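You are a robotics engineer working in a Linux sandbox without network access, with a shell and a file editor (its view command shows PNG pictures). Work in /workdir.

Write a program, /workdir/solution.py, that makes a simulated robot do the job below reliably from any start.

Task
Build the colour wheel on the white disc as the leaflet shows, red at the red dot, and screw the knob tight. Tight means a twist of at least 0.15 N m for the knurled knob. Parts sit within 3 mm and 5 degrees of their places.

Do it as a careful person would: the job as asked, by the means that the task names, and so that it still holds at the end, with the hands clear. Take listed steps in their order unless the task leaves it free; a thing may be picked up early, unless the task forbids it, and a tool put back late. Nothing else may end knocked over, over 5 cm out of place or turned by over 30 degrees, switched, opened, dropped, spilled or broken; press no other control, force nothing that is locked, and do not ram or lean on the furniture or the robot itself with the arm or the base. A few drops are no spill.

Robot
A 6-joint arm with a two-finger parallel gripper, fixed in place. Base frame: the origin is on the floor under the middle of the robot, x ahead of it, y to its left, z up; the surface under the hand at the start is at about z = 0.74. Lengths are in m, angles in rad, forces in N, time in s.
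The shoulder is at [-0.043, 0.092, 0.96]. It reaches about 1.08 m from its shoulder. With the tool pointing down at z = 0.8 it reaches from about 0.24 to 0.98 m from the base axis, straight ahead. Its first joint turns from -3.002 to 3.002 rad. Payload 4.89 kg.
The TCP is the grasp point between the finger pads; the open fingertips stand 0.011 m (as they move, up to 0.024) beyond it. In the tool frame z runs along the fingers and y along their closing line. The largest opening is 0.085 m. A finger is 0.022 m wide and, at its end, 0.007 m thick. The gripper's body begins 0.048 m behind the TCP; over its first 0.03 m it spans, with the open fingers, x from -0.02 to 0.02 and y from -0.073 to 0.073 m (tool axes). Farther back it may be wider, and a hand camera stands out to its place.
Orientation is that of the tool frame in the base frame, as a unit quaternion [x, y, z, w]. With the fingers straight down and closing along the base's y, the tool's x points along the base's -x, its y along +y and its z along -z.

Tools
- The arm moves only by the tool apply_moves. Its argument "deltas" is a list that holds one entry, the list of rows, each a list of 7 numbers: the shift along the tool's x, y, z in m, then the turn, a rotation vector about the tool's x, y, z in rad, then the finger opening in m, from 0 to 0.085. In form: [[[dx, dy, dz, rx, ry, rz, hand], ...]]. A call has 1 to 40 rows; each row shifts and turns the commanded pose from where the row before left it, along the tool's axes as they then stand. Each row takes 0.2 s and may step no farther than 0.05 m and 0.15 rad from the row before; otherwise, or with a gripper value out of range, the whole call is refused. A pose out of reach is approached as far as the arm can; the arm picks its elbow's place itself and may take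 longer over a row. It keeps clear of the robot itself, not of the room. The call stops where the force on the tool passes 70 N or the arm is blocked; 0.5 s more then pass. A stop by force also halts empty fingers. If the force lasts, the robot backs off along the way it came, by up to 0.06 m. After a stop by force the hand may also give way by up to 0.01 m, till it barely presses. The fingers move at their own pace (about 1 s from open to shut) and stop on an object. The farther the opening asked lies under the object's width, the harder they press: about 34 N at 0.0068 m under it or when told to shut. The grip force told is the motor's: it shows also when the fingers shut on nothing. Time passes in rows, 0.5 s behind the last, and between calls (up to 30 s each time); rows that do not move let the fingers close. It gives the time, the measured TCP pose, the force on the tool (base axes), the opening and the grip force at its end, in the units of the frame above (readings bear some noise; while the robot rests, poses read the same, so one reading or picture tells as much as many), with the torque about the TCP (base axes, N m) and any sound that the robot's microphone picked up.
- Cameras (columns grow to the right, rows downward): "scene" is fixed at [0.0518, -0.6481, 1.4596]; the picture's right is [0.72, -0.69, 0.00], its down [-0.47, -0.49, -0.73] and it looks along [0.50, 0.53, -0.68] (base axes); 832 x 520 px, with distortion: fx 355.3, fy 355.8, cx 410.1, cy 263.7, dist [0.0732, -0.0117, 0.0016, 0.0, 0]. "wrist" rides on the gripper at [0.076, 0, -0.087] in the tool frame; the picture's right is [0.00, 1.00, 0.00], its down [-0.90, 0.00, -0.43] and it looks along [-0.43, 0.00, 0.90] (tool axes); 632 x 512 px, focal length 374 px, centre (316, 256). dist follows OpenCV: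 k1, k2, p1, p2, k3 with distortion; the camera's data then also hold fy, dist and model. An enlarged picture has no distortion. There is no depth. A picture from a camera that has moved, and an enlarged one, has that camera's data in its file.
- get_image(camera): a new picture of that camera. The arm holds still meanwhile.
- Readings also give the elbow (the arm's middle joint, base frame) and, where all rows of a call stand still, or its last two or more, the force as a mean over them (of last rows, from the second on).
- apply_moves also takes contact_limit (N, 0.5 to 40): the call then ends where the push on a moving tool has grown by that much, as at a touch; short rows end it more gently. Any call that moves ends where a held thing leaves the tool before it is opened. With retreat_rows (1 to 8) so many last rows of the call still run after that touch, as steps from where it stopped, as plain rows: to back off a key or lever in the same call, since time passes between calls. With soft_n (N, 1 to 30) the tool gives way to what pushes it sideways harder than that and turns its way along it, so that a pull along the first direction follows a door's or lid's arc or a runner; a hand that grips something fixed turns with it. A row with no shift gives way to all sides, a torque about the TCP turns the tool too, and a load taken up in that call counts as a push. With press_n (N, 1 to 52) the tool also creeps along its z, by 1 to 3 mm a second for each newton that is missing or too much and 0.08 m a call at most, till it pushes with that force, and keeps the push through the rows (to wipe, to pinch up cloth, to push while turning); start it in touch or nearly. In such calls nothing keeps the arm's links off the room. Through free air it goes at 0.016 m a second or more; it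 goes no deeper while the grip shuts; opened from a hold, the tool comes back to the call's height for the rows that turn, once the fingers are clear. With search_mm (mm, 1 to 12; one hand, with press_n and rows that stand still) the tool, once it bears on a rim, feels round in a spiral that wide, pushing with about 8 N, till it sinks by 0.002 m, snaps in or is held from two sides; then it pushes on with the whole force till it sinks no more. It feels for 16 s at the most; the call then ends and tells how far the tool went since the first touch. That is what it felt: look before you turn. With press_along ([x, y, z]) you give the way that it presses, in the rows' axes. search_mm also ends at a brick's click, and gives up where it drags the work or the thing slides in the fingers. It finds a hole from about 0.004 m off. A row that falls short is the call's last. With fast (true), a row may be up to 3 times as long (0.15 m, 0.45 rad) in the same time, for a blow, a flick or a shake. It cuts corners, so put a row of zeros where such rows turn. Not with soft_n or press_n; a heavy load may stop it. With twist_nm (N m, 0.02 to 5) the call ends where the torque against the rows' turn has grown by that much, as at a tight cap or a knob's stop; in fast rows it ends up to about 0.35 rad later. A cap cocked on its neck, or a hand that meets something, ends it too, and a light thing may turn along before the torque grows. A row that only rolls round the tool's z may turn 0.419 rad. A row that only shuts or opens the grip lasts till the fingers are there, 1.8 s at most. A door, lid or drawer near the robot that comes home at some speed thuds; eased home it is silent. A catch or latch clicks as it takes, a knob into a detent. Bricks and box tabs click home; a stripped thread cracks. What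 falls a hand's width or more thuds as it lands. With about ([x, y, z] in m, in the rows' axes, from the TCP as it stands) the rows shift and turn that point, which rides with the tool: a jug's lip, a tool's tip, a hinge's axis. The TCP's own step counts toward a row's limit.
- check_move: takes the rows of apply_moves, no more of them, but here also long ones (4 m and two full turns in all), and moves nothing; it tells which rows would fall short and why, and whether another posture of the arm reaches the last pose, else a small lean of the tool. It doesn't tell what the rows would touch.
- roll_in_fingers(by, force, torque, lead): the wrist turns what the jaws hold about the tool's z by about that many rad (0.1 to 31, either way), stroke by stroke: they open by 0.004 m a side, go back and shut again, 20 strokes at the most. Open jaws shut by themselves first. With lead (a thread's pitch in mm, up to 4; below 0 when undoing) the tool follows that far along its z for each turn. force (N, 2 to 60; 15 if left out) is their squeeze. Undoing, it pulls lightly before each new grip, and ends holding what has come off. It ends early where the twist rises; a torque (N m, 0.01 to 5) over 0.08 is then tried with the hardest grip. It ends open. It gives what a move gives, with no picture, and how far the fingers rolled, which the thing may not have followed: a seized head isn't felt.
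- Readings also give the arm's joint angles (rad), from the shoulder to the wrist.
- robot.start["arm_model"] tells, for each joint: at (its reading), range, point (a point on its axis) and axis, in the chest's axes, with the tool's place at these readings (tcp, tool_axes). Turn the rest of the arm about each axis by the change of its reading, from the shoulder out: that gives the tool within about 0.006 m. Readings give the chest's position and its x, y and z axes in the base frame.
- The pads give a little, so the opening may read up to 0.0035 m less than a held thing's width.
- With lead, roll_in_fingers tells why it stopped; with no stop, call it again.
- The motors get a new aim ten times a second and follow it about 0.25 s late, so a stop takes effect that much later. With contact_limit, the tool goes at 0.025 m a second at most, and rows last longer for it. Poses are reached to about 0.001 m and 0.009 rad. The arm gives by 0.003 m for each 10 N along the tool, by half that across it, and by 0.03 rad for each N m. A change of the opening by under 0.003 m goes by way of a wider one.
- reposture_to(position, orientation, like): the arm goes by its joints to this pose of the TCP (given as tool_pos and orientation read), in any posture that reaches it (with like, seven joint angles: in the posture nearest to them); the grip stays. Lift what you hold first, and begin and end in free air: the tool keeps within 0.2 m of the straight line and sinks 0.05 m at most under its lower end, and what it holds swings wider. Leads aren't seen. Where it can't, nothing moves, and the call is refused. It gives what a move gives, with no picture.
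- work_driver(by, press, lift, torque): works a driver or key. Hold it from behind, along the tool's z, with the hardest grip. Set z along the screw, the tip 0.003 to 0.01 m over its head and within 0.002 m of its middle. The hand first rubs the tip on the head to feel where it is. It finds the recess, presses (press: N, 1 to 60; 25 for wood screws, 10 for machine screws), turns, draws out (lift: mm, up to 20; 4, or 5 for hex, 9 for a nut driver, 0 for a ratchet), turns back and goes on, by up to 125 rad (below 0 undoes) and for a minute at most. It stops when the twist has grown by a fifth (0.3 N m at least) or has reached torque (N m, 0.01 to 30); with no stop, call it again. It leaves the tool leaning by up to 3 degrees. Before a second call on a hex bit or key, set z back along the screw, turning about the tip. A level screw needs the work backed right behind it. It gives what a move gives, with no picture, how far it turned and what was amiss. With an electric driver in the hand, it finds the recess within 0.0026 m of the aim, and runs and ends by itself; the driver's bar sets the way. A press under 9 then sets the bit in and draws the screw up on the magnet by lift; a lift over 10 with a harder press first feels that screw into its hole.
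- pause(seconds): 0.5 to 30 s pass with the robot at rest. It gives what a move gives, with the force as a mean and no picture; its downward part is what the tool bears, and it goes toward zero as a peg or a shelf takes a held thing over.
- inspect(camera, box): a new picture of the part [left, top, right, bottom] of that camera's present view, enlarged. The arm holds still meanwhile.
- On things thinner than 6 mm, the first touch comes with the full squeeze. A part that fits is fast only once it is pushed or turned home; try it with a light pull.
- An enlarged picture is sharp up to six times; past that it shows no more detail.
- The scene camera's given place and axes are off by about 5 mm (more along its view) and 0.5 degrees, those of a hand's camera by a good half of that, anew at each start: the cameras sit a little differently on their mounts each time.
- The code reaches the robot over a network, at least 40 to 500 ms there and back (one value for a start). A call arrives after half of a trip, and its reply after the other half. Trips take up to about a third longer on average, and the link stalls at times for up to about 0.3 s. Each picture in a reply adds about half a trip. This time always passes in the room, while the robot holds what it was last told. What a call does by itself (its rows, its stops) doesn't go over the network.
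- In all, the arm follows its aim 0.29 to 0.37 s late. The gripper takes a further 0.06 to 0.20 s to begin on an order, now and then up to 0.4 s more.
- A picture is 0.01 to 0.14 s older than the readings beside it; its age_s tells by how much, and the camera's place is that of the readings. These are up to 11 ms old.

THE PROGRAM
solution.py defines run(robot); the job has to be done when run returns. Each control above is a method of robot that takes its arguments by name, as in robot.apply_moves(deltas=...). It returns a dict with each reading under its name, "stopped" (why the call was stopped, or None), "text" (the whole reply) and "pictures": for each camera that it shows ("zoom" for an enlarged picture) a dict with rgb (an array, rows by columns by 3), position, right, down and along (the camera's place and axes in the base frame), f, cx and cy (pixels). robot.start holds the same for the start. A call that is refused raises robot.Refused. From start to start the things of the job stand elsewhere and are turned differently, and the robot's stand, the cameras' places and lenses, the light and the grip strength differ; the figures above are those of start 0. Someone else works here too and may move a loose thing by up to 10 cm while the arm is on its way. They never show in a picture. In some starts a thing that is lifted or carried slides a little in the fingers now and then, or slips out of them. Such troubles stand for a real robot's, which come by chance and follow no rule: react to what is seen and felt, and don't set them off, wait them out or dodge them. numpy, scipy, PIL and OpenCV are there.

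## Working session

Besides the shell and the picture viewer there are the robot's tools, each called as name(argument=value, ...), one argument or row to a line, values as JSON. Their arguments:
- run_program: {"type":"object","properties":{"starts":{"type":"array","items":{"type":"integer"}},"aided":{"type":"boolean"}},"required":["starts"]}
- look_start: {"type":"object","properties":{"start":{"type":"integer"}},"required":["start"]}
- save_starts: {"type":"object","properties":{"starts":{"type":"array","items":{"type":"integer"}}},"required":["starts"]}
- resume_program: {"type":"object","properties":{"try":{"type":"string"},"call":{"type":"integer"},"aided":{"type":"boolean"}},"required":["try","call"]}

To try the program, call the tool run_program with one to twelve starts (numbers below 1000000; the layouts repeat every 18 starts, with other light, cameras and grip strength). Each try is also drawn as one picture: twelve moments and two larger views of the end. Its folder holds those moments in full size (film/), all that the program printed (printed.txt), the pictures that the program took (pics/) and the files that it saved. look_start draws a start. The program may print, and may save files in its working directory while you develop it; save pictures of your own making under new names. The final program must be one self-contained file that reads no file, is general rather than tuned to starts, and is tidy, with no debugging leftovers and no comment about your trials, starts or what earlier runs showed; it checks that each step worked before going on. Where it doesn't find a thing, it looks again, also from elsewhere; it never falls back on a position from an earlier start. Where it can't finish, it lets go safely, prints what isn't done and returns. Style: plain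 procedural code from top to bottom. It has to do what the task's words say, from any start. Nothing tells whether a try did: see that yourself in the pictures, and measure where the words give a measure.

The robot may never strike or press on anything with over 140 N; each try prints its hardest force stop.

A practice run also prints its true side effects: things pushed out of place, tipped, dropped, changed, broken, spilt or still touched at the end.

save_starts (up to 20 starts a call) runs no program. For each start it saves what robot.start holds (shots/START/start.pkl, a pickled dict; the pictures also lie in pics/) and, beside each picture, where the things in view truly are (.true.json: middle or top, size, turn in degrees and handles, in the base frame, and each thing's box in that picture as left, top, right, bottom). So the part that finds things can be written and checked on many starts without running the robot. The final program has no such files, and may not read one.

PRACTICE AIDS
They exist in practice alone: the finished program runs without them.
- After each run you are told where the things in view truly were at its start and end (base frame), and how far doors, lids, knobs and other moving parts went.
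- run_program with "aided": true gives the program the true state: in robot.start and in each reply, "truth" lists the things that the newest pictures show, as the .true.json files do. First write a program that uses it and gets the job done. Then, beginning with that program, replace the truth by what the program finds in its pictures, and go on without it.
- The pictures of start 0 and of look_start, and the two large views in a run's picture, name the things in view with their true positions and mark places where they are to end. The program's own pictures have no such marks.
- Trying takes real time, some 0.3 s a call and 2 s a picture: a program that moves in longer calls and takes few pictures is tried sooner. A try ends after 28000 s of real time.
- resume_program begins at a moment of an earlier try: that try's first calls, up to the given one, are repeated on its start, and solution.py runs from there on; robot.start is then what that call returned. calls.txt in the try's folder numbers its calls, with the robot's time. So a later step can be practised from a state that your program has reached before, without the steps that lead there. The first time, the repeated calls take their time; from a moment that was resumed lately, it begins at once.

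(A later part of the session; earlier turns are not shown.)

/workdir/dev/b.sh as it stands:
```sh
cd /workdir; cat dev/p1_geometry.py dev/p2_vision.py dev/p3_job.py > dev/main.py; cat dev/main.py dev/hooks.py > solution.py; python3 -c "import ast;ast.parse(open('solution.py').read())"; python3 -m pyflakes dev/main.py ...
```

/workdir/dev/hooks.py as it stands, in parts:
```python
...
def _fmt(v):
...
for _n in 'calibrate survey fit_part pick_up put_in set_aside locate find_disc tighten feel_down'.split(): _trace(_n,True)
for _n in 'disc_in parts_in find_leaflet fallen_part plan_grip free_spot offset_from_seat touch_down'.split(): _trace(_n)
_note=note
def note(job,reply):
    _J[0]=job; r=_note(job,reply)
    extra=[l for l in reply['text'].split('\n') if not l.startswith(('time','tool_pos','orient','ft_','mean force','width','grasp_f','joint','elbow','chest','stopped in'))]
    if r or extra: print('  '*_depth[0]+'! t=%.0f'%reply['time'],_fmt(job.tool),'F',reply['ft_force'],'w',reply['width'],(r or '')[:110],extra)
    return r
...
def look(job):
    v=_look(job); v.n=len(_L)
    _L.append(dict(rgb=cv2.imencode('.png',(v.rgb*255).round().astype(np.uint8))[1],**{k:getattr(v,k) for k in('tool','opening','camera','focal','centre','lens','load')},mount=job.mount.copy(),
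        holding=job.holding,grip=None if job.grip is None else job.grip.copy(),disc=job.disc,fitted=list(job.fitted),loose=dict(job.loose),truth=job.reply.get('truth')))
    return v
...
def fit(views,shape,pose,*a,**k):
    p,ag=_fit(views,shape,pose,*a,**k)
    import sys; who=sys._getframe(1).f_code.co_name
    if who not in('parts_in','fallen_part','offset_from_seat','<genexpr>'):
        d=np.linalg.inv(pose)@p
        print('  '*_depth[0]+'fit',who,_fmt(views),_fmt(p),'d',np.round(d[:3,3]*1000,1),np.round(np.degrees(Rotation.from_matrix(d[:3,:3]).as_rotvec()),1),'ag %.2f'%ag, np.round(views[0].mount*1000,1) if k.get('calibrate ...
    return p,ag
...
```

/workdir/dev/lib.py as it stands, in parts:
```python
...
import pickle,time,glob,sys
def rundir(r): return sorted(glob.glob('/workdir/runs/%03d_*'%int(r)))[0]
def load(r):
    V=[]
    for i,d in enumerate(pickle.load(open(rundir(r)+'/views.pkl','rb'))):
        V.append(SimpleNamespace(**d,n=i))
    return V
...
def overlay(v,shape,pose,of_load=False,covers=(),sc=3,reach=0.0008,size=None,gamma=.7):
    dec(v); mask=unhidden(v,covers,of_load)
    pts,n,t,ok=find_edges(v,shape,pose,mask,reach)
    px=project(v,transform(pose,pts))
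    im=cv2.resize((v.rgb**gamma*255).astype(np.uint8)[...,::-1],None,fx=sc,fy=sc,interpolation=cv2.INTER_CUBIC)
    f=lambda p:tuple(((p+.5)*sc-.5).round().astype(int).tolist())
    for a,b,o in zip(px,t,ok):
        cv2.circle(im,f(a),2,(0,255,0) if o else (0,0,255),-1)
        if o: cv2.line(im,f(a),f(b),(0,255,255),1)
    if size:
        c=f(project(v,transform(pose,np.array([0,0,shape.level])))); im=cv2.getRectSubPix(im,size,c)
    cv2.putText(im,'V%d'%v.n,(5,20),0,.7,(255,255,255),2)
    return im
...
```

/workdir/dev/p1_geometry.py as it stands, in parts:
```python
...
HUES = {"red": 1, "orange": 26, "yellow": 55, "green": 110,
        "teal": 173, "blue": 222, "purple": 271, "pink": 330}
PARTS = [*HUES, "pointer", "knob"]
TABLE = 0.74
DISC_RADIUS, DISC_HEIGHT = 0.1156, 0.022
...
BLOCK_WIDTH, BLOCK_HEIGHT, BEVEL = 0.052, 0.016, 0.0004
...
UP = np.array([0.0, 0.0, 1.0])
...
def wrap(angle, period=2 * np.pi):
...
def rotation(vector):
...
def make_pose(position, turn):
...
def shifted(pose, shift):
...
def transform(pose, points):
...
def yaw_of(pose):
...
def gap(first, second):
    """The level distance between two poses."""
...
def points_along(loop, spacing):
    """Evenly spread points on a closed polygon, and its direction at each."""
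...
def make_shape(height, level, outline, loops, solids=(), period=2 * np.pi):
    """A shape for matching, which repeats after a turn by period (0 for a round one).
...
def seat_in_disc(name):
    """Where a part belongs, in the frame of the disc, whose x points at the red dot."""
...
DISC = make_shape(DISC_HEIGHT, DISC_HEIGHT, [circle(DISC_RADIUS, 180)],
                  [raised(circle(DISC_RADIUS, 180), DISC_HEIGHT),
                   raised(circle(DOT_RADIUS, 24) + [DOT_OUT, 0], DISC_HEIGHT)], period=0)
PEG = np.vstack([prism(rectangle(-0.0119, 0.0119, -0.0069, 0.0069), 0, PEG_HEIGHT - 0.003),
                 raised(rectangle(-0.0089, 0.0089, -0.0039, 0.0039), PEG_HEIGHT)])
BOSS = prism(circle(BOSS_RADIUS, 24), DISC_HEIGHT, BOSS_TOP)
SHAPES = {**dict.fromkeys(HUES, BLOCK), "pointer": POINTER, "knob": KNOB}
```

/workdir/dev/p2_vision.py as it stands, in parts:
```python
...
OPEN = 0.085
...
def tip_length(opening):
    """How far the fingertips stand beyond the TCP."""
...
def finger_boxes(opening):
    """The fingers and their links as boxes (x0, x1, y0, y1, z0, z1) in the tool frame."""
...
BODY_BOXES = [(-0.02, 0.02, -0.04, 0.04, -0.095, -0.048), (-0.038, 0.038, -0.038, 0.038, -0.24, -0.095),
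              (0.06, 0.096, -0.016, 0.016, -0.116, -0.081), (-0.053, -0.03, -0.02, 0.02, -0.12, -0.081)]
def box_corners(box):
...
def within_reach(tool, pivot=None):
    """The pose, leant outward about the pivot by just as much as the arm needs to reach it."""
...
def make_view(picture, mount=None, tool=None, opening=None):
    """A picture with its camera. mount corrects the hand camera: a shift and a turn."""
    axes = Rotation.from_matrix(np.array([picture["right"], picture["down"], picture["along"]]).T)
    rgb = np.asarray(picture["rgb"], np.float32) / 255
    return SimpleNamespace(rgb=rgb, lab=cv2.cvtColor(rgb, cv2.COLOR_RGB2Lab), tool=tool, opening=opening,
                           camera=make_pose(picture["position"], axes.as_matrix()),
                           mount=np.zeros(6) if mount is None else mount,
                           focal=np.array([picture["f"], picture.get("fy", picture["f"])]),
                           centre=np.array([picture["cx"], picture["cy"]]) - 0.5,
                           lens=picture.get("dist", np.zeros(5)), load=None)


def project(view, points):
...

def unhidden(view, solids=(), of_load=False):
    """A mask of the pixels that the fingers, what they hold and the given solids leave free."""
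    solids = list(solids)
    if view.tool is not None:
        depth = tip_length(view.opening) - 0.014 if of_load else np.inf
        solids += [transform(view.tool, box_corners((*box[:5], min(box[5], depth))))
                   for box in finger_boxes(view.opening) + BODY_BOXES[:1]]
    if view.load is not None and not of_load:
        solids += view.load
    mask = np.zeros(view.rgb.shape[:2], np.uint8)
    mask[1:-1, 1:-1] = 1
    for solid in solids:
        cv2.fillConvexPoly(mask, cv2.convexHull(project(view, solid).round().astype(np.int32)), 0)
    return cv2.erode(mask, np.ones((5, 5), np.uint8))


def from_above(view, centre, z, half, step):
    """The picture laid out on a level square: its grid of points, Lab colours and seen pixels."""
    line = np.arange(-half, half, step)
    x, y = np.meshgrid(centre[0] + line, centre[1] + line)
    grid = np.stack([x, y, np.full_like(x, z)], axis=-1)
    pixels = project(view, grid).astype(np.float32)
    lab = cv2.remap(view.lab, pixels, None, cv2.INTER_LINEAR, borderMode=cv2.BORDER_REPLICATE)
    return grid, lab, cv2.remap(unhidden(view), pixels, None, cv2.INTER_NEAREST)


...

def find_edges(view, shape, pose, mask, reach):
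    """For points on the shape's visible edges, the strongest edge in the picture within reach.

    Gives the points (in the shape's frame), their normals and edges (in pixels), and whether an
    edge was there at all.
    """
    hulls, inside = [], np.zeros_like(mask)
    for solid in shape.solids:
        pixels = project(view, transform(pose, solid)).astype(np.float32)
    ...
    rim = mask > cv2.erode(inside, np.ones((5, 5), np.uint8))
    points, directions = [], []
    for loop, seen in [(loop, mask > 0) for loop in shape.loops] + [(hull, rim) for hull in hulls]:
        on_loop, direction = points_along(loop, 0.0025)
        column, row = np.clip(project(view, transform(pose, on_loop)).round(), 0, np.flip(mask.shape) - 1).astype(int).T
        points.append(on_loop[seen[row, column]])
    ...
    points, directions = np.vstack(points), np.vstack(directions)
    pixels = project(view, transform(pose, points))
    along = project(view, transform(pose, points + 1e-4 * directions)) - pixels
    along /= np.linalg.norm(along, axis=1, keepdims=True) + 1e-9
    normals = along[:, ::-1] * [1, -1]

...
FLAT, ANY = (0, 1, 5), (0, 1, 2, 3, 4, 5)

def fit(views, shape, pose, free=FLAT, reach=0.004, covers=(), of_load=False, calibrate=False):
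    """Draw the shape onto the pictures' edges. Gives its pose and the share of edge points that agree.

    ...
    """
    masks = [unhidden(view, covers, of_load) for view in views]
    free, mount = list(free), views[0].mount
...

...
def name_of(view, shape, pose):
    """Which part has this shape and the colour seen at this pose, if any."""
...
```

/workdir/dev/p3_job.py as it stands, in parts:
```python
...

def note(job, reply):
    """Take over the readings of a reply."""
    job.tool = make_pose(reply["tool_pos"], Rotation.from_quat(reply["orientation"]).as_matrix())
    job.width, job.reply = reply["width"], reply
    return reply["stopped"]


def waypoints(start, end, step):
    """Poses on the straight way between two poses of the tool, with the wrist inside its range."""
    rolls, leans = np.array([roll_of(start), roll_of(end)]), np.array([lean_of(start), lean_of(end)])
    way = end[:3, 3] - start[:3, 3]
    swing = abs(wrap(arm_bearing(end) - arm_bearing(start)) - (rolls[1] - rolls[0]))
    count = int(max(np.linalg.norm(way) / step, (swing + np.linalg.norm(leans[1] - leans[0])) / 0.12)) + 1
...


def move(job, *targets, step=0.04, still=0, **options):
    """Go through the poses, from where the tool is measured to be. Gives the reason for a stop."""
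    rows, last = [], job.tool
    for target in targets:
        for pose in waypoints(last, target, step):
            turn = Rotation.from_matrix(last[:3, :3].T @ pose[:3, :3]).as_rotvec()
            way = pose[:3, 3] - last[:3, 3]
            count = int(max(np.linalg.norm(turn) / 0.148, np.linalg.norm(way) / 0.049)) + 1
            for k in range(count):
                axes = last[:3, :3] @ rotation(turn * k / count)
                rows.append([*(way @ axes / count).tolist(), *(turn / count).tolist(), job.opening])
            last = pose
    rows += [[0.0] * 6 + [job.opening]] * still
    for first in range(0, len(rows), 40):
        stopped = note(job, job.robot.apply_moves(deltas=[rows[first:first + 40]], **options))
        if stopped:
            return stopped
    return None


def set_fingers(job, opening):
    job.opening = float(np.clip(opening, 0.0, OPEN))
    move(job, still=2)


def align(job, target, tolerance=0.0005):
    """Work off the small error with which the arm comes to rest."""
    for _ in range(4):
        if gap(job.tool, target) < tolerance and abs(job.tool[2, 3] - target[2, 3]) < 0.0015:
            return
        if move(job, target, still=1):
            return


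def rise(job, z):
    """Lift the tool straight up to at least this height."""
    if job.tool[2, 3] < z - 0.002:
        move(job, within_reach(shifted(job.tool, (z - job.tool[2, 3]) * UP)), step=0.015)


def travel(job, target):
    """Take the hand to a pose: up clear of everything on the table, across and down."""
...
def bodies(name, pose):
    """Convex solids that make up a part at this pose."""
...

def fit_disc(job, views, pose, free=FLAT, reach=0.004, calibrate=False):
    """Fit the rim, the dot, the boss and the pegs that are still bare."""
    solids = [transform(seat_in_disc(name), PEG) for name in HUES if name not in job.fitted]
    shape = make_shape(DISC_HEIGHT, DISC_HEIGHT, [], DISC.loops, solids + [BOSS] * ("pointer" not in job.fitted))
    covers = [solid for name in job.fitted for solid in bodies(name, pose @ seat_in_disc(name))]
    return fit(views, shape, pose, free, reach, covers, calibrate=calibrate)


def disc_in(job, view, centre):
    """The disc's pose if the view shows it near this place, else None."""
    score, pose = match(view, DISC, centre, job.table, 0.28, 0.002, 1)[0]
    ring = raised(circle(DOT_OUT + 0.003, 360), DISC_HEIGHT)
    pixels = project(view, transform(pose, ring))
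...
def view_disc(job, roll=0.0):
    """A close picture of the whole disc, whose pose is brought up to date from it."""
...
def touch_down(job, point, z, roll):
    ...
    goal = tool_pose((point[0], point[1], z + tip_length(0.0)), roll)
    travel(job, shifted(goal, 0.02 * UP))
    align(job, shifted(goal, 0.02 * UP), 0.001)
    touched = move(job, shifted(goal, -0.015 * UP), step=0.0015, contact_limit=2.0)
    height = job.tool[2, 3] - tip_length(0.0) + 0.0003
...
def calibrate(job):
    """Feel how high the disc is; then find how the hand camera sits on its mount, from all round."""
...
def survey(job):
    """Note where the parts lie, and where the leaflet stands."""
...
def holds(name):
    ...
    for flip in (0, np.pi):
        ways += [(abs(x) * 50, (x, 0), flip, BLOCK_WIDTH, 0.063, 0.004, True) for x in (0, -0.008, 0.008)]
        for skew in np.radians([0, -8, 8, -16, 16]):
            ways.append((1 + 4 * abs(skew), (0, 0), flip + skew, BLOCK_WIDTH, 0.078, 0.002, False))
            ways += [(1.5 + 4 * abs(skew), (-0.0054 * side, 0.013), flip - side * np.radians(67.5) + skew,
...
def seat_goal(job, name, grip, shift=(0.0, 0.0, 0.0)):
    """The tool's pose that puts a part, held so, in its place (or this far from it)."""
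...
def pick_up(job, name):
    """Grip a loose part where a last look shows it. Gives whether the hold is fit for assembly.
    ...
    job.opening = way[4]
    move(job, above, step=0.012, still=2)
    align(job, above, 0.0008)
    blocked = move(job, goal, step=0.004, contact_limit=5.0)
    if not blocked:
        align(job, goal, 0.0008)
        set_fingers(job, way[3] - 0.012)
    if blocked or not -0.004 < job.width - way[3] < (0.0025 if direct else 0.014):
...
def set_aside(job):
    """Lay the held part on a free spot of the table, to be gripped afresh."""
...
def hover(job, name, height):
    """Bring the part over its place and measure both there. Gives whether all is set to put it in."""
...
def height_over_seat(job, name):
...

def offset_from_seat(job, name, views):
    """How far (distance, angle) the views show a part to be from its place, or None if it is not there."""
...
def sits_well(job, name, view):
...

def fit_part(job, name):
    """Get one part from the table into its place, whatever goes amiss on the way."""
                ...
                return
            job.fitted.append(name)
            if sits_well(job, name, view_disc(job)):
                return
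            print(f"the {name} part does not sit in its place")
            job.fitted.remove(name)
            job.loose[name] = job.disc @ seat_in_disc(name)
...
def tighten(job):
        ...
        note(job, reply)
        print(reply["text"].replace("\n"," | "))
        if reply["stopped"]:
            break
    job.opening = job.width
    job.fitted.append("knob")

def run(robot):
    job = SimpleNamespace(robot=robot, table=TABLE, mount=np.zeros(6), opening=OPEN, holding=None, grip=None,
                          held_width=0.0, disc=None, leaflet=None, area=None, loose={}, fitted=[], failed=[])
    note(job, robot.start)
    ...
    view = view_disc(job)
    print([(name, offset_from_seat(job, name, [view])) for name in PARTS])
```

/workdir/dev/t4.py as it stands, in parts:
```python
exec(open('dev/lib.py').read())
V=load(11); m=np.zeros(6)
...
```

```bash
cd /workdir; python3 - <<'E'
s=open('dev/p2_vision.py').read()
a=s.index('def unhidden('); b=s.index('def from_above')
s=s[:a]+'''def unhidden(view, of_load=False):
    """A mask of the pixels that the fingers and (unless it is looked for) what they hold leave free."""
    solids = [] if of_load else list(view.load)
    if view.tool is not None:
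        depth = tip_length(view.opening) - 0.014 if of_load else np.inf
        solids += [transform(view.tool, box_corners((*box[:5], min(box[5], depth))))
                   for box in finger_boxes(view.opening) + BODY_BOXES[:1]]
    mask = np.zeros(view.rgb.shape[:2], np.uint8)
    mask[1:-1, 1:-1] = 1
    for solid in solids:
        cv2.fillConvexPoly(mask, cv2.convexHull(project(view, solid).round().astype(np.int32)), 0)
    return cv2.erode(mask, np.ones((5, 5), np.uint8))


'''+s[b:]
s=s.replace('load=None)','load=[])')
a=s.index('def find_edges('); b=s.index('    pixels = project(view, transform(pose, points))\n    along')
s=s[:a]+'''def visible_edges(view, shape, pose, mask):
    """Points on the shape's edges that nothing hides, and the edges' directions there."""
    edges, heights = [(loop, loop[0, 2] + 0.001) for loop in shape.loops], np.zeros(mask.shape, np.float32)
    for solid in sorted(shape.solids, key=lambda solid: solid[:, 2].max()):
        pixels = project(view, transform(pose, solid)).astype(np.float32)
        order = cv2.convexHull(pixels, returnPoints=False)[:, 0]
        edges.append((solid[order], solid[:, 2].max() - 0.001))
        cv2.fillConvexPoly(heights, pixels[order].round().astype(np.int32), float(solid[:, 2].max()))
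    heights = np.where(mask, cv2.erode(heights, np.ones((5, 5), np.uint8)), np.inf)
    points, directions = [], []
    for loop, height in edges:
        on_loop, direction = points_along(loop, 0.0025)
        pixels = np.clip(project(view, transform(pose, on_loop)).round(), 0, np.flip(mask.shape) - 1).astype(int)
        seen = heights[pixels[:, 1], pixels[:, 0]] < height
        points.append(on_loop[seen])
        directions.append(direction[seen])
    return np.vstack(points), np.vstack(directions)


def find_edges(view, shape, pose, mask, reach):
    """For points on the shape's visible edges, the strongest edge in the picture within reach.

    Gives the points (in the shape's frame), their normals and edges (in pixels), and whether an
    edge was there at all.
    """
    points, directions = visible_edges(view, shape, pose, mask)
'''+s[b:]
s=s.replace('reach=0.004, covers=(), of_load=False','reach=0.004, of_load=False').replace('unhidden(view, covers, of_load)','unhidden(view, of_load)')
open('dev/p2_vision.py','w').write(s)

s=open('dev/p3_job.py').read()
a=s.index('def note('); b=s.index('def waypoints')
s=s[:a]+'''def note(job, reply):
    """Take over the readings of a reply. Gives the reason for a stop, if there was one."""
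    job.tool = job.aim = make_pose(reply["tool_pos"], Rotation.from_quat(reply["orientation"]).as_matrix())
    job.width, job.reply = reply["width"], reply
    return reply["stopped"]


def turn_between(start, end):
    return Rotation.from_matrix(start[:3, :3].T @ end[:3, :3]).as_rotvec()


'''+s[b:]
a=s.index('def move('); b=s.index('def rise')
s=s[:a]+'''def move(job, *targets, step=0.04, still=0, **options):
    """Go through the poses in rows of at most this length. Gives the reason for a stop.

    job.aim follows the commanded pose. After long rows the arm rests a few mm off it, so the
    measured pose corrects it only after short ones.
    """
    rows, aim = [], job.aim
    for target in targets:
        for pose in waypoints(aim, target, step):
            turn, way = turn_between(aim, pose), pose[:3, 3] - aim[:3, 3]
            count = int(max(np.linalg.norm(turn) / 0.148, np.linalg.norm(way) / 0.049)) + 1
            for k in range(count):
                axes = aim[:3, :3] @ rotation(turn * k / count)
                rows.append([*(way @ axes / count).tolist(), *(turn / count).tolist(), job.opening])
            aim = pose
    rows += [[0.0] * 6 + [job.opening]] * still
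    for first in range(0, len(rows), 40):
        stopped = note(job, job.robot.apply_moves(deltas=[rows[first:first + 40]], **options))
        if stopped:
            return stopped
    miss = job.tool[:3, 3] - aim[:3, 3]
    share = 1.0 if np.linalg.norm(miss) > 0.012 else 0.5 if step < 0.001 else 0.0
    job.aim = make_pose(aim[:3, 3] + share * miss, aim[:3, :3] @ rotation(share * turn_between(aim, job.tool)))
    return None


def set_fingers(job, opening):
    job.opening = float(np.clip(opening, 0.0, OPEN))
    move(job, still=2)


def align(job, target):
    """Creep onto a pose from just above it, again while the tool rests off it."""
    for attempt in range(4):
        if move(job, shifted(target, 0.002 * UP), target, step=0.0008):
            return
        if attempt and np.linalg.norm(job.tool[:3, 3] - target[:3, 3]) < 0.001:
            return


'''+s[b:]
s=s.replace('''    if job.tool[2, 3] < z - 0.002:
        move(job, within_reach(shifted(job.tool, (z - job.tool[2, 3]) * UP)), step=0.015)''','''    if job.aim[2, 3] < z - 0.002:
        move(job, within_reach(shifted(job.aim, (z - job.aim[2, 3]) * UP)), step=0.015)''')
a=s.index('def fit_disc('); b=s.index('def disc_in')
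s=s[:a]+'''def fit_disc(job, views, pose, free=FLAT, reach=0.004, calibrate=False):
    """Fit the disc with its dot, its boss, the pegs that are still bare and the parts that it bears."""
    loops, solids = list(DISC.loops), [BOSS] * ("pointer" not in job.fitted)
    solids += [transform(seat_in_disc(name), PEG) for name in HUES if name not in job.fitted]
    for name, place in job.fitted.items():
        loops += [transform(place, loop) for loop in SHAPES[name].loops]
        solids += bodies(name, place)
    shape = make_shape(DISC_HEIGHT, DISC_HEIGHT, [], loops, solids)
    return fit(views, shape, pose, free, reach, calibrate=calibrate)


'''+s[b:]
s=s.replace('''    travel(job, shifted(goal, 0.02 * UP))
    align(job, shifted(goal, 0.02 * UP), 0.001)
''','''    travel(job, shifted(goal, 0.02 * UP))
''')
s=s.replace('''    move(job, above, step=0.012, still=2)
    align(job, above, 0.0008)
    blocked = move(job, goal, step=0.004, contact_limit=5.0)
    if not blocked:
        align(job, goal, 0.0008)
''','''    move(job, above, step=0.008, still=2)
    align(job, above)
    blocked = move(job, goal, step=0.002, contact_limit=5.0)
    if not blocked:
''')
s=s.replace('for x in (0, -0.008, 0.008)]','for x in (0, -0.003, 0.003)]')
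s=s.replace('''            ways.append((1 + 4 * abs(skew), (0, 0), flip + skew, BLOCK_WIDTH, 0.078, 0.002, False))''','''            ways += [(1 + 4 * abs(skew) + 50 * abs(x), (x, 0), flip + skew, BLOCK_WIDTH, 0.078, 0.002, False)
                     for x in (0, -0.009, 0.009)]''')
a=s.index('def offset_from_seat'); b=s.index('def fit_part')
s=s[:a]+'''def seen_in_place(job, name, view):
    """Whether the view shows a part in its place on the disc; notes just where it sits."""
    shape, seat = SHAPES[name], job.disc @ seat_in_disc(name)
    top = make_shape(shape.height, shape.level, [], shape.loops, shape.solids * (name == "pointer"))
    pose, agreement = fit([view], top, seat, FLAT if shape.period else (0, 1), 0.004)
    if (agreement < 0.55 or name_of(view, shape, pose) != name
            or gap(pose, seat) > 0.0025 or abs(wrap(yaw_of(pose) - yaw_of(seat))) > np.radians(3.5)):
        return False
    job.fitted[name] = np.linalg.inv(job.disc) @ pose
    return True


'''+s[b:]
s=s.replace('job.fitted.append(name)','job.fitted[name] = seat_in_disc(name)').replace('sits_well(job, name, view_disc(job))','seen_in_place(job, name, view_disc(job))').replace('job.fitted.remove(name)','del job.fitted[name]')
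s=s.replace('job.fitted.append("knob")','job.fitted["knob"] = seat_in_disc("knob")').replace('fitted=[]','fitted={}').replace('print([(name, offset_from_seat(job, name, [view])) for name in PARTS])','print([(name, seen_in_place(job, name, view)) for name in PARTS])')
s=s.replace('''        print(reply["text"].replace("\\n"," | "))\n''','')
open('dev/p3_job.py','w').write(s)
s=open('dev/hooks.py').read()
s=s.replace("free_spot offset_from_seat touch_down","free_spot seen_in_place touch_down").replace("'fallen_part','offset_from_seat',","'fallen_part',").replace("fitted=list(job.fitted)","fitted=dict(job.fitted)")
open('dev/hooks.py','w').write(s)
s=open('dev/lib.py').read()
s=s.replace('unhidden(v,covers,of_load)','unhidden(v,of_load)').replace("V.append(SimpleNamespace(**d,n=i))","V.append(SimpleNamespace(**d,n=i)); V[-1].load=V[-1].load or []")
s=s.replace("def rundir(r): return sorted(glob.glob('/workdir/runs/%03d_*'%int(r)))[0]\ndef load(r):","def rundir(r,s='*'): return sorted(glob.glob('/workdir/runs/%03d_start%s'%(int(r),s)))[0]\ndef load(r,s='*'):").replace("open(rundir(r)+","open(rundir(r,s)+")
open('dev/lib.py','w').write(s)
E
sh dev/b.sh; cat >> solution.py <<'E'
def _run(robot):
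    job = SimpleNamespace(robot=robot, table=TABLE, mount=np.zeros(6), opening=OPEN, holding=None, grip=None,
                          held_width=0.0, disc=None, leaflet=None, area=None, loose={}, fitted={}, failed=[])
    note(job, robot.start); calibrate(job); survey(job); name='red'
    while not pick_up(job,name):
        if job.holding: set_aside(job)
    for off in ((1,0),(2,0),(3,0),(0,2.5),(0,4),(1.5,2)):
        for opt in (dict(press_n=10.),dict(press_n=10.,soft_n=1.),dict(press_n=18.,soft_n=2.)):
            if not hover(job,name,.028): print('no hover'); return
            seat=job.disc@seat_in_disc(name); d=seat[:3,:2]@np.array(off)*1e-3; d0=job.disc
            g=seat_goal(job,name,job.grip,d+.012*UP); move(job,g,step=.004); align(job,g)
            move(job,seat_goal(job,name,job.grip,d-.002*UP),step=.002,contact_limit=5.)
            h0=height_over_seat(job,name); t=job.reply['time']
            note(job,robot.apply_moves(deltas=[[[0.]*6+[job.opening]]*12],**opt))
            print('RES',off,opt,'h %.1f -> %.1f'%(h0*1e3,height_over_seat(job,name)*1e3),_fmt(np.linalg.inv(seat)@job.tool@job.grip),job.reply.get('mean force'),job.reply['ft_force'],'%.1f'%(job.reply['time']-t),(job.reply['stopped'] or '')[:40])
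E
```

```text
(no output)
```

run_program(
  starts=[2,0],
  aided=true,
)

```text
start 2: the program ran to its end; ended at 404 s after 211 calls; force stops 0; side effects: cw red is still touched; picture: runs/015_start2/film.png
truly, at the start (base frame, m): wheel disc middle [0.646, 0.397, 0.773], turned -41.0 degrees; red colour block middle [0.737, 0.221, 0.748], turned -62.0 degrees; orange colour block middle [0.506, 0.52, 0.748], turned -49.0 degrees; yellow colour block middle [0.853, 0.246, 0.748], turned 80.0 degrees; green colour block middle [0.393, 0.587, 0.748], turned -110.0 degrees; teal colour block middle [0.544, 0.174, 0.748], turned 145.0 degrees; blue colour block middle [0.535, 0.621, 0.748], turned 17.0 degrees; purple colour block middle [0.435, 0.453, 0.748], turned -28.0 degrees; pink colour block middle [0.82, 0.099, 0.748], turned -71.0 degrees; three-armed pointer middle [0.347, 0.294, 0.747], turned 156.0 degrees; knurled knob middle [0.45, 0.233, 0.748], turned 94.0 degrees; leaflet middle [0.819, 0.565, 0.873], turned -45.0 degrees
truly, at the end (base frame, m): wheel disc middle [0.645, 0.396, 0.773], turned -41.0 degrees; red colour block middle [0.598, 0.348, 0.778], turned 139.0 degrees; orange colour block middle [0.506, 0.52, 0.748], turned -49.0 degrees; yellow colour block middle [0.853, 0.246, 0.748], turned 80.0 degrees; green colour block middle [0.393, 0.587, 0.748], turned -110.0 degrees; teal colour block middle [0.544, 0.174, 0.748], turned 145.0 degrees; blue colour block middle [0.535, 0.621, 0.748], turned 17.0 degrees; purple colour block middle [0.435, 0.453, 0.748], turned -28.0 degrees; pink colour block middle [0.82, 0.099, 0.748], turned -71.0 degrees; three-armed pointer middle [0.347, 0.294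, 0.747], turned 156.0 degrees; knurled knob middle [0.45, 0.233, 0.748], turned 94.0 degrees; leaflet middle [0.819, 0.565, 0.873], turned -45.0 degrees; thumb nut middle [0.919, 0.078, 0.748], turned -45.0 degrees; pressure block middle [0.87, 0.029, 0.747], turned -41.0 degrees; brass spacer middle [0.824, -0.017, 0.746], turned -50.0 degrees
eck_hold (V23) <601.7 346.0 784.6 y139.5 t0.4> d [-0.2 -0.2  0. ] [-0.  -0.   0.1] ag 0.96 
fit fit_disc (V23) <645.1 396.4 739.9 y-130.7 t0.0> d [0.  0.1 0. ] [0. 0. 0.] ag 0.98 
! t=326 <601.8 342.6 793.1 y138.4 t5.2> F [-0.4, -0.4, -0.6] w 0.0522 stopped in row 3: the force on the tool changed by as much as was asked; the commanded pose now lies on the ro []
RES (0, 4) {'press_n': 10.0, 'soft_n': 1.0} h 8.0 -> 7.7 <-0.4 2.9 7.7 y-0.1 t1.0> [-0.24, -0.56, 9.25] [0.2, 1.0, 11.1] 3.2 
fit check_hold (V24) <600.9 345.5 785.4 y139.7 t0.3> d [-0.1 -0.1  0. ] [0.  0.  0.1] ag 0.96 
fit fit_disc (V24) <645.2 396.3 739.9 y-130.8 t0.0> d [-0.   0.1  0. ] [ 0.   0.  -0.1] ag 0.89 
! t=344 <601.2 341.4 793.1 y138.4 t5.5> F [0.0, -0.7, -0.8] w 0.0522 stopped in row 4: the force on the tool changed by as much as was asked; the commanded pose now lies on the ro []
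RES (0, 4) {'press_n': 18.0, 'soft_n': 2.0} h 8.0 -> 7.5 <-0.9 4.4 7.5 y-0.0 t1.2> [-0.81, -0.64, 16.14] [-0.1, -0.8, 15.7] 3.2 
fit check_hold (V25) <600.5 345.1 781.3 y139.2 t0.6> d [-0.5 -0.2  0. ] [ 0.  -0.  -0.1] ag 0.93 
fit fit_disc (V25) <645.4 396.3 739.9 y-130.7 t0.0> d [-0.2  0.1  0. ] [0.  0.  0.1] ag 0.93 
! t=363 <600.6 345.9 793.3 y138.5 t5.4> F [0.2, 0.2, 0.1] w 0.0522 stopped in row 5: the force on the tool changed by as much as was asked; the commanded pose now lies on the ro []
RES (1.5, 2) {'press_n': 10.0} h 8.2 -> 7.9 <2.3 1.5 7.9 y-0.1 t0.3> [-0.59, -1.11, 9.45] [-0.2, -0.8, 9.0] 3.2 
fit check_hold (V26) <601.4 344.0 785.5 y139.2 t0.3> d [ 0.2 -0.2  0. ] [-0. -0. -0.] ag 0.99 
fit fit_disc (V26) <645.5 396.3 739.9 y-130.7 t0.0> d [-0.   0.1  0. ] [ 0.  0. -0.] ag 0.92 
! t=382 <602.3 345.1 792.2 y138.6 t5.0> F [0.2, 0.2, 0.0] w 0.0522 stopped in row 6: the force on the tool changed by as much as was asked; the commanded pose now lies on the ro []
RES (1.5, 2) {'press_n': 10.0, 'soft_n': 1.0} h 7.1 -> -0.2 <-0.2 -0.1 -0.2 y0.1 t1.5> [1.28, -0.34, 6.53] [1.1, -0.8, 10.1] 3.2 
fit check_hold (V27) <600.7 345.3 784.6 y139.3 t0.7> d [-0.1  0.1  0. ] [ 0.  0. -0.] ag 0.95 
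fit fit_disc (V27) <645.2 396.2 739.9 y-130.9 t0.0> d [ 0.3 -0.2  0. ] [ 0.   0.  -0.2] ag 0.93 
! t=401 <600.5 346.5 793.2 y138.7 t5.3> F [0.0, -0.8, 0.4] w 0.0522 stopped in row 4: the force on the tool changed by as much as was asked; the commanded pose now lies on the ro []
RES (1.5, 2) {'press_n': 18.0, 'soft_n': 2.0} h 8.1 -> 7.1 <2.8 1.1 7.1 y0.4 t1.3> [-0.13, 0.03, 16.13] [-1.4, 0.2, 17.3] 3.2 
cpu 17 pictures 28

start 0: the program ran to its end; ended at 382 s after 210 calls; force stops 0; side effects: cw red is still touched; cw disc is still touched; picture: runs/015_start0/film.png
truly, at the start (base frame, m): wheel disc middle [0.7, 0.375, 0.773], turned -45.0 degrees; red colour block middle [0.504, 0.168, 0.748], turned 89.0 degrees; orange colour block middle [0.457, 0.469, 0.748], turned -99.0 degrees; yellow colour block middle [0.896, 0.26, 0.748], turned -172.0 degrees; green colour block middle [0.375, 0.538, 0.748], turned 73.0 degrees; teal colour block middle [0.737, 0.152, 0.748], turned 7.0 degrees; blue colour block middle [0.568, 0.614, 0.748], turned -138.0 degrees; purple colour block middle [0.61, 0.516, 0.748], turned -124.0 degrees; pink colour block middle [0.843, 0.087, 0.748], turned -59.0 degrees; three-armed pointer middle [0.455, 0.277, 0.747], turned 49.0 degrees; knurled knob middle [0.618, 0.239, 0.748], turned 113.0 degrees
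truly, at the end (base frame, m): wheel disc middle [0.694, 0.375, 0.773], turned -48.0 degrees; red colour block middle [0.645, 0.331, 0.77], turned 132.0 degrees; orange colour block middle [0.457, 0.469, 0.748], turned -99.0 degrees; yellow colour block middle [0.896, 0.26, 0.748], turned -172.0 degrees; green colour block middle [0.375, 0.538, 0.748], turned 73.0 degrees; teal colour block middle [0.737, 0.152, 0.748], turned 7.0 degrees; blue colour block middle [0.568, 0.614, 0.748], turned -138.0 degrees; purple colour block middle [0.61, 0.516, 0.748], turned -124.0 degrees; pink colour block middle [0.843, 0.087, 0.748], turned -59.0 degrees; three-armed pointer middle [0.455, 0.277, 0.747], turned 49.0 degrees; knurled knob middle [0.618, 0.239, 0.748], turned 113.0 degrees; leaflet middle [0.923, 0.489, 0.873], turned -46.0 degrees; pressure block middle [0.94, 0.029, 0.747], turned -41.0 degrees; thumb nut middle [0.99, 0.078, 0.748], turned -45.0 degrees; brass spacer middle [0.894, -0.017, 0.746], turned -50.0 degrees
04] [1.2, 0.4, 8.8] 3.0 
fit check_hold (V23) <645.4 330.2 785.4 y133.1 t0.4> d [ 0.1 -0.1  0. ] [-0. -0. -0.] ag 0.87 
fit fit_disc (V23) <694.9 375.5 739.9 y-137.2 t0.0> d [-0. -0.  0.] [0. 0. 0.] ag 0.98 
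! t=306 <645.0 327.0 792.1 y132.1 t7.4> F [0.8, 0.1, 0.4] w 0.052 stopped in row 5: the force on the tool changed by as much as was asked; the commanded pose now lies on the ro []
RES (0, 4) {'press_n': 10.0, 'soft_n': 1.0} h 6.7 -> 6.4 <-0.2 3.6 6.4 y-0.2 t0.8> [0.17, -0.55, 9.41] [0.4, -1.2, 10.2] 3.1 
fit check_hold (V24) <645.0 330.6 785.2 y133.1 t0.3> d [0.1 0.1 0. ] [-0.  -0.  -0.1] ag 0.86 
fit fit_disc (V24) <694.8 375.4 739.9 y-137.2 t0.0> d [ 0.1 -0.1  0. ] [ 0.  0. -0.] ag 0.95 
! t=324 <645.0 326.9 792.3 y132.5 t8.3> F [-0.1, 0.2, 0.9] w 0.052 stopped in row 5: the force on the tool changed by as much as was asked; the commanded pose now lies on the ro []
RES (0, 4) {'press_n': 18.0, 'soft_n': 2.0} h 7.4 -> 6.8 <0.4 3.4 6.8 y0.2 t0.9> [-0.37, -1.87, 16.07] [0.7, -2.2, 17.0] 3.1 
fit check_hold (V25) <644.3 330.7 781.8 y132.4 t0.3> d [ 0.1 -0.1 -0. ] [ 0.  -0.  -0.1] ag 0.94 
fit fit_disc (V25) <695.0 375.5 739.9 y-137.2 t0.0> d [-0.2  0.   0. ] [0. 0. 0.] ag 0.95 
! t=343 <645.6 329.4 792.2 y132.2 t8.1> F [1.0, 1.0, -0.2] w 0.052 stopped in row 4: the force on the tool changed by as much as was asked; the commanded pose now lies on the ro []
RES (1.5, 2) {'press_n': 10.0} h 7.3 -> 7.1 <1.7 1.4 7.1 y0.0 t0.2> [-1.82, -1.82, 9.23] [-1.7, -0.3, 9.3] 3.1 
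fit check_hold (V26) <646.0 330.0 784.9 y133.1 t0.3> d [-0.1 -0.1  0. ] [0.  0.  0.2] ag 0.92 
fit fit_disc (V26) <694.9 375.5 739.9 y-137.2 t0.0> d [ 0.  -0.1  0. ] [0. 0. 0.] ag 0.97 
! t=360 <645.4 329.8 792.1 y132.1 t7.9> F [0.0, -1.0, 1.2] w 0.052 stopped in row 4: the force on the tool changed by as much as was asked; the commanded pose now lies on the ro []
RES (1.5, 2) {'press_n': 10.0, 'soft_n': 1.0} h 7.2 -> 6.9 <1.9 1.8 6.9 y0.1 t1.1> [0.32, -0.74, 8.98] [1.5, -0.1, 8.3] 3.1 
fit check_hold (V27) <645.8 330.2 785.8 y132.8 t0.3> d [-0.   0.1  0. ] [-0.  -0.  -0.1] ag 0.94 
fit fit_disc (V27) <695.2 375.5 739.9 y-137.2 t0.0> d [-0.2  0.2  0. ] [0. 0. 0.] ag 0.97 
! t=379 <646.4 329.4 791.7 y132.1 t7.9> F [1.0, 0.6, 0.3] w 0.052 stopped in row 6: the force on the tool changed by as much as was asked; the commanded pose now lies on the ro []
RES (1.5, 2) {'press_n': 18.0, 'soft_n': 2.0} h 6.8 -> -1.1 <1.1 1.5 -1.1 y0.1 t1.6> [2.3, -2.08, 13.45] [2.1, -2.4, 17.1] 3.1 
cpu 18 pictures 28
```

```bash
cd /workdir; for s in 2 0; do grep "RES\|^fit fit_disc\|no hover" $(ls -d runs/*_start$s | tail -1)/printed.txt | sed 's/^fit fit_disc.* d /      disc d /' | cut -c1-190; done
```

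```text
      disc d [ 0.1 -0.1  0. ] [0. 0. 0.] ag 0.95 
RES (1, 0) {'press_n': 10.0} h 5.3 -> -0.1 <0.2 -0.1 -0.1 y0.1 t0.1> [-2.57, -1.34, 8.09] [-2.6, -1.1, 9.8] 3.2 
      disc d [-0.  -0.1  0. ] [ 0.  0. -0.] ag 0.88 
RES (1, 0) {'press_n': 10.0, 'soft_n': 1.0} h 7.0 -> 0.0 <-0.7 0.2 0.0 y0.1 t0.1> [0.25, -1.21, 6.94] [-1.4, 0.5, 9.4] 3.2 
      disc d [ 0.4 -0.4  0. ] [ 0.   0.  -0.1] ag 0.90 
RES (1, 0) {'press_n': 18.0, 'soft_n': 2.0} h 7.0 -> -0.3 <-0.5 0.0 -0.3 y0.0 t0.5> [-2.3, -1.13, 14.13] [-1.1, -0.2, 18.8] 3.2 
      disc d [0.  0.2 0. ] [0. 0. 0.] ag 0.94 
RES (2, 0) {'press_n': 10.0} h 7.8 -> 7.6 <1.7 -0.4 7.6 y0.1 t0.3> [-1.41, -0.67, 9.3] [-0.3, -1.2, 9.5] 3.2 
      disc d [-0.   0.1  0. ] [ 0.  0. -0.] ag 0.90 
RES (2, 0) {'press_n': 10.0, 'soft_n': 1.0} h 7.7 -> 7.8 <1.5 0.0 7.8 y-0.1 t0.8> [-0.27, -0.16, 9.1] [1.4, 0.5, 8.4] 3.2 
      disc d [-0.2 -0.3  0. ] [0. 0. 0.] ag 0.89 
RES (2, 0) {'press_n': 18.0, 'soft_n': 2.0} h 7.9 -> 6.6 <1.7 -0.3 6.6 y-0.1 t1.6> [-1.91, -0.29, 15.92] [-0.4, -0.4, 17.3] 3.2 
      disc d [0.2 0.2 0. ] [0. 0. 0.] ag 0.92 
RES (3, 0) {'press_n': 10.0} h 7.9 -> 7.7 <2.5 -1.7 7.7 y-0.1 t0.3> [-0.55, -0.67, 9.59] [-0.6, -1.3, 11.6] 3.2 
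      disc d [-0.2 -0.1  0. ] [ 0.   0.  -0.1] ag 0.88 
RES (3, 0) {'press_n': 10.0, 'soft_n': 1.0} h 7.9 -> 7.5 <2.7 -0.1 7.5 y-0.1 t1.0> [-0.2, 0.17, 9.3] [-0.7, -0.6, 10.1] 3.2 
      disc d [-0.1  0.   0. ] [0.  0.  0.1] ag 0.92 
RES (3, 0) {'press_n': 18.0, 'soft_n': 2.0} h 7.9 -> 6.4 <3.4 0.6 6.4 y0.2 t1.3> [-1.26, -0.43, 15.94] [-2.8, 0.7, 16.3] 3.1 
      disc d [ 0.2 -0.2  0. ] [ 0.  0. -0.] ag 0.88 
RES (0, 2.5) {'press_n': 10.0} h 8.0 -> 7.7 <0.6 2.2 7.7 y-0.5 t0.5> [-0.39, -0.99, 9.17] [-0.3, -0.5, 9.1] 3.2 
      disc d [-0.2  0.4  0. ] [0. 0. 0.] ag 0.92 
RES (0, 2.5) {'press_n': 10.0, 'soft_n': 1.0} h 8.1 -> 7.7 <-0.3 3.2 7.7 y-0.1 t0.9> [-0.38, -0.76, 9.25] [-0.4, -1.9, 11.1] 3.2 
      disc d [-0.1 -0.1  0. ] [ 0.  0. -0.] ag 0.97 
RES (0, 2.5) {'press_n': 18.0, 'soft_n': 2.0} h 8.0 -> 7.6 <-0.0 2.6 7.6 y-0.2 t1.1> [0.22, -0.84, 16.35] [0.8, -0.9, 17.3] 3.2 
      disc d [ 0.3 -0.2  0. ] [ 0.  0. -0.] ag 0.95 
RES (0, 4) {'press_n': 10.0} h 8.2 -> 7.9 <-0.6 3.6 7.9 y-0.3 t0.2> [-0.26, -0.46, 9.35] [-0.3, -1.5, 11.9] 3.2 
      disc d [0.  0.1 0. ] [0. 0. 0.] ag 0.98 
RES (0, 4) {'press_n': 10.0, 'soft_n': 1.0} h 8.0 -> 7.7 <-0.4 2.9 7.7 y-0.1 t1.0> [-0.24, -0.56, 9.25] [0.2, 1.0, 11.1] 3.2 
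      disc d [-0.   0.1  0. ] [ 0.   0.  -0.1] ag 0.89 
RES (0, 4) {'press_n': 18.0, 'soft_n': 2.0} h 8.0 -> 7.5 <-0.9 4.4 7.5 y-0.0 t1.2> [-0.81, -0.64, 16.14] [-0.1, -0.8, 15.7] 3.2 
      disc d [-0.2  0.1  0. ] [0.  0.  0.1] ag 0.93 
RES (1.5, 2) {'press_n': 10.0} h 8.2 -> 7.9 <2.3 1.5 7.9 y-0.1 t0.3> [-0.59, -1.11, 9.45] [-0.2, -0.8, 9.0] 3.2 
      disc d [-0.   0.1  0. ] [ 0.  0. -0.] ag 0.92 
RES (1.5, 2) {'press_n': 10.0, 'soft_n': 1.0} h 7.1 -> -0.2 <-0.2 -0.1 -0.2 y0.1 t1.5> [1.28, -0.34, 6.53] [1.1, -0.8, 10.1] 3.2 
      disc d [ 0.3 -0.2  0. ] [ 0.   0.  -0.2] ag 0.93 
RES (1.5, 2) {'press_n': 18.0, 'soft_n': 2.0} h 8.1 -> 7.1 <2.8 1.1 7.1 y0.4 t1.3> [-0.13, 0.03, 16.13] [-1.4, 0.2, 17.3] 3.2 
      disc d [ 0.1 -0.3  0. ] [0. 0. 0.] ag 0.95 
RES (1, 0) {'press_n': 10.0} h 6.0 -> -0.2 <-0.1 -0.1 -0.2 y0.1 t0.2> [0.77, -2.91, 7.0] [0.7, -2.2, 10.2] 3.1 
      disc d [ 0.2 -0.3  0. ] [ 0.   0.  -0.2] ag 0.94 
RES (1, 0) {'press_n': 10.0, 'soft_n': 1.0} h 4.8 -> 0.0 <0.1 0.1 0.0 y-0.0 t0.1> [-0.12, -0.31, 8.5] [-0.3, 0.6, 11.0] 3.1 
      disc d [ 0.  -0.2  0. ] [ 0.   0.  -0.2] ag 0.96 
RES (1, 0) {'press_n': 18.0, 'soft_n': 2.0} h 8.0 -> -0.4 <0.7 0.5 -0.4 y-0.2 t0.2> [-0.53, -1.27, 13.54] [-1.4, -0.4, 17.4] 3.1 
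      disc d [ 0.7 -0.9  0. ] [ 0.   0.  -0.4] ag 0.97 
RES (2, 0) {'press_n': 10.0} h 7.8 -> 7.6 <1.9 -0.0 7.6 y-0.0 t0.3> [-1.85, -0.63, 9.23] [1.4, -1.8, 7.5] 3.1 
      disc d [-0.   0.3  0. ] [ 0.  0. -0.] ag 0.97 
RES (2, 0) {'press_n': 10.0, 'soft_n': 1.0} h 7.7 -> -0.5 <0.6 0.0 -0.5 y0.2 t0.2> [0.07, -0.4, 6.45] [0.3, 0.0, 9.0] 3.1 
      disc d [-0.  -0.6  0. ] [ 0.   0.  -0.3] ag 0.97 
RES (2, 0) {'press_n': 18.0, 'soft_n': 2.0} h 7.5 -> 0.2 <0.3 0.6 0.2 y-0.2 t0.9> [-0.31, -0.24, 13.61] [4.6, -2.1, 5.5] 3.1 
      disc d [ 0.3 -0.2  0. ] [ 0.   0.  -0.2] ag 0.95 
RES (3, 0) {'press_n': 10.0} h 7.1 -> 7.0 <3.2 -0.5 7.0 y-0.1 t0.3> [-1.19, -0.7, 9.28] [0.1, -0.3, 11.3] 3.1 
      disc d [ 0.  -0.2  0. ] [0. 0. 0.] ag 0.95 
RES (3, 0) {'press_n': 10.0, 'soft_n': 1.0} h 7.2 -> 6.8 <2.9 0.0 6.8 y0.0 t1.4> [-0.3, 0.23, 9.22] [0.8, 1.0, 9.8] 3.1 
      disc d [-0.  -0.1  0. ] [0. 0. 0.] ag 0.93 
RES (3, 0) {'press_n': 18.0, 'soft_n': 2.0} h 7.3 -> 4.9 <3.7 -0.2 4.9 y-0.1 t1.5> [-1.94, -0.72, 15.61] [-1.7, -1.0, 16.5] 3.1 
      disc d [0.  0.1 0. ] [ 0.  0. -0.] ag 0.98 
RES (0, 2.5) {'press_n': 10.0} h 7.1 -> 6.8 <0.5 2.1 6.8 y-0.2 t0.5> [-0.67, -1.55, 9.06] [0.5, 0.0, 8.2] 3.1 
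      disc d [-0.2  0.   0. ] [ 0.  0. -0.] ag 0.98 
RES (0, 2.5) {'press_n': 10.0, 'soft_n': 1.0} h 5.7 -> -1.2 <-0.4 0.2 -1.2 y0.1 t1.0> [0.88, -0.58, 6.43] [-0.6, -1.8, 9.0] 3.1 
      disc d [ 0.3 -0.3  0. ] [ 0.   0.  -0.2] ag 0.97 
RES (0, 2.5) {'press_n': 18.0, 'soft_n': 2.0} h 7.2 -> -1.6 <0.4 1.5 -1.6 y-0.0 t1.2> [1.33, -1.38, 12.91] [0.8, -2.3, 16.9] 3.1 
      disc d [ 1.6 -1.   0. ] [ 0.   0.  -0.9] ag 0.98 
RES (0, 4) {'press_n': 10.0} h 6.8 -> 6.6 <0.1 2.9 6.6 y-0.2 t0.2> [-0.14, -1.14, 9.04] [1.2, 0.4, 8.8] 3.0 
      disc d [-0. -0.  0.] [0. 0. 0.] ag 0.98 
RES (0, 4) {'press_n': 10.0, 'soft_n': 1.0} h 6.7 -> 6.4 <-0.2 3.6 6.4 y-0.2 t0.8> [0.17, -0.55, 9.41] [0.4, -1.2, 10.2] 3.1 
      disc d [ 0.1 -0.1  0. ] [ 0.  0. -0.] ag 0.95 
RES (0, 4) {'press_n': 18.0, 'soft_n': 2.0} h 7.4 -> 6.8 <0.4 3.4 6.8 y0.2 t0.9> [-0.37, -1.87, 16.07] [0.7, -2.2, 17.0] 3.1 
      disc d [-0.2  0.   0. ] [0. 0. 0.] ag 0.95 
RES (1.5, 2) {'press_n': 10.0} h 7.3 -> 7.1 <1.7 1.4 7.1 y0.0 t0.2> [-1.82, -1.82, 9.23] [-1.7, -0.3, 9.3] 3.1 
      disc d [ 0.  -0.1  0. ] [0. 0. 0.] ag 0.97 
RES (1.5, 2) {'press_n': 10.0, 'soft_n': 1.0} h 7.2 -> 6.9 <1.9 1.8 6.9 y0.1 t1.1> [0.32, -0.74, 8.98] [1.5, -0.1, 8.3] 3.1 
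      disc d [-0.2  0.2  0. ] [0. 0. 0.] ag 0.97 
RES (1.5, 2) {'press_n': 18.0, 'soft_n': 2.0} h 6.8 -> -1.1 <1.1 1.5 -1.1 y0.1 t1.6> [2.3, -2.08, 13.45] [2.1, -2.4, 17.1] 3.1 
```

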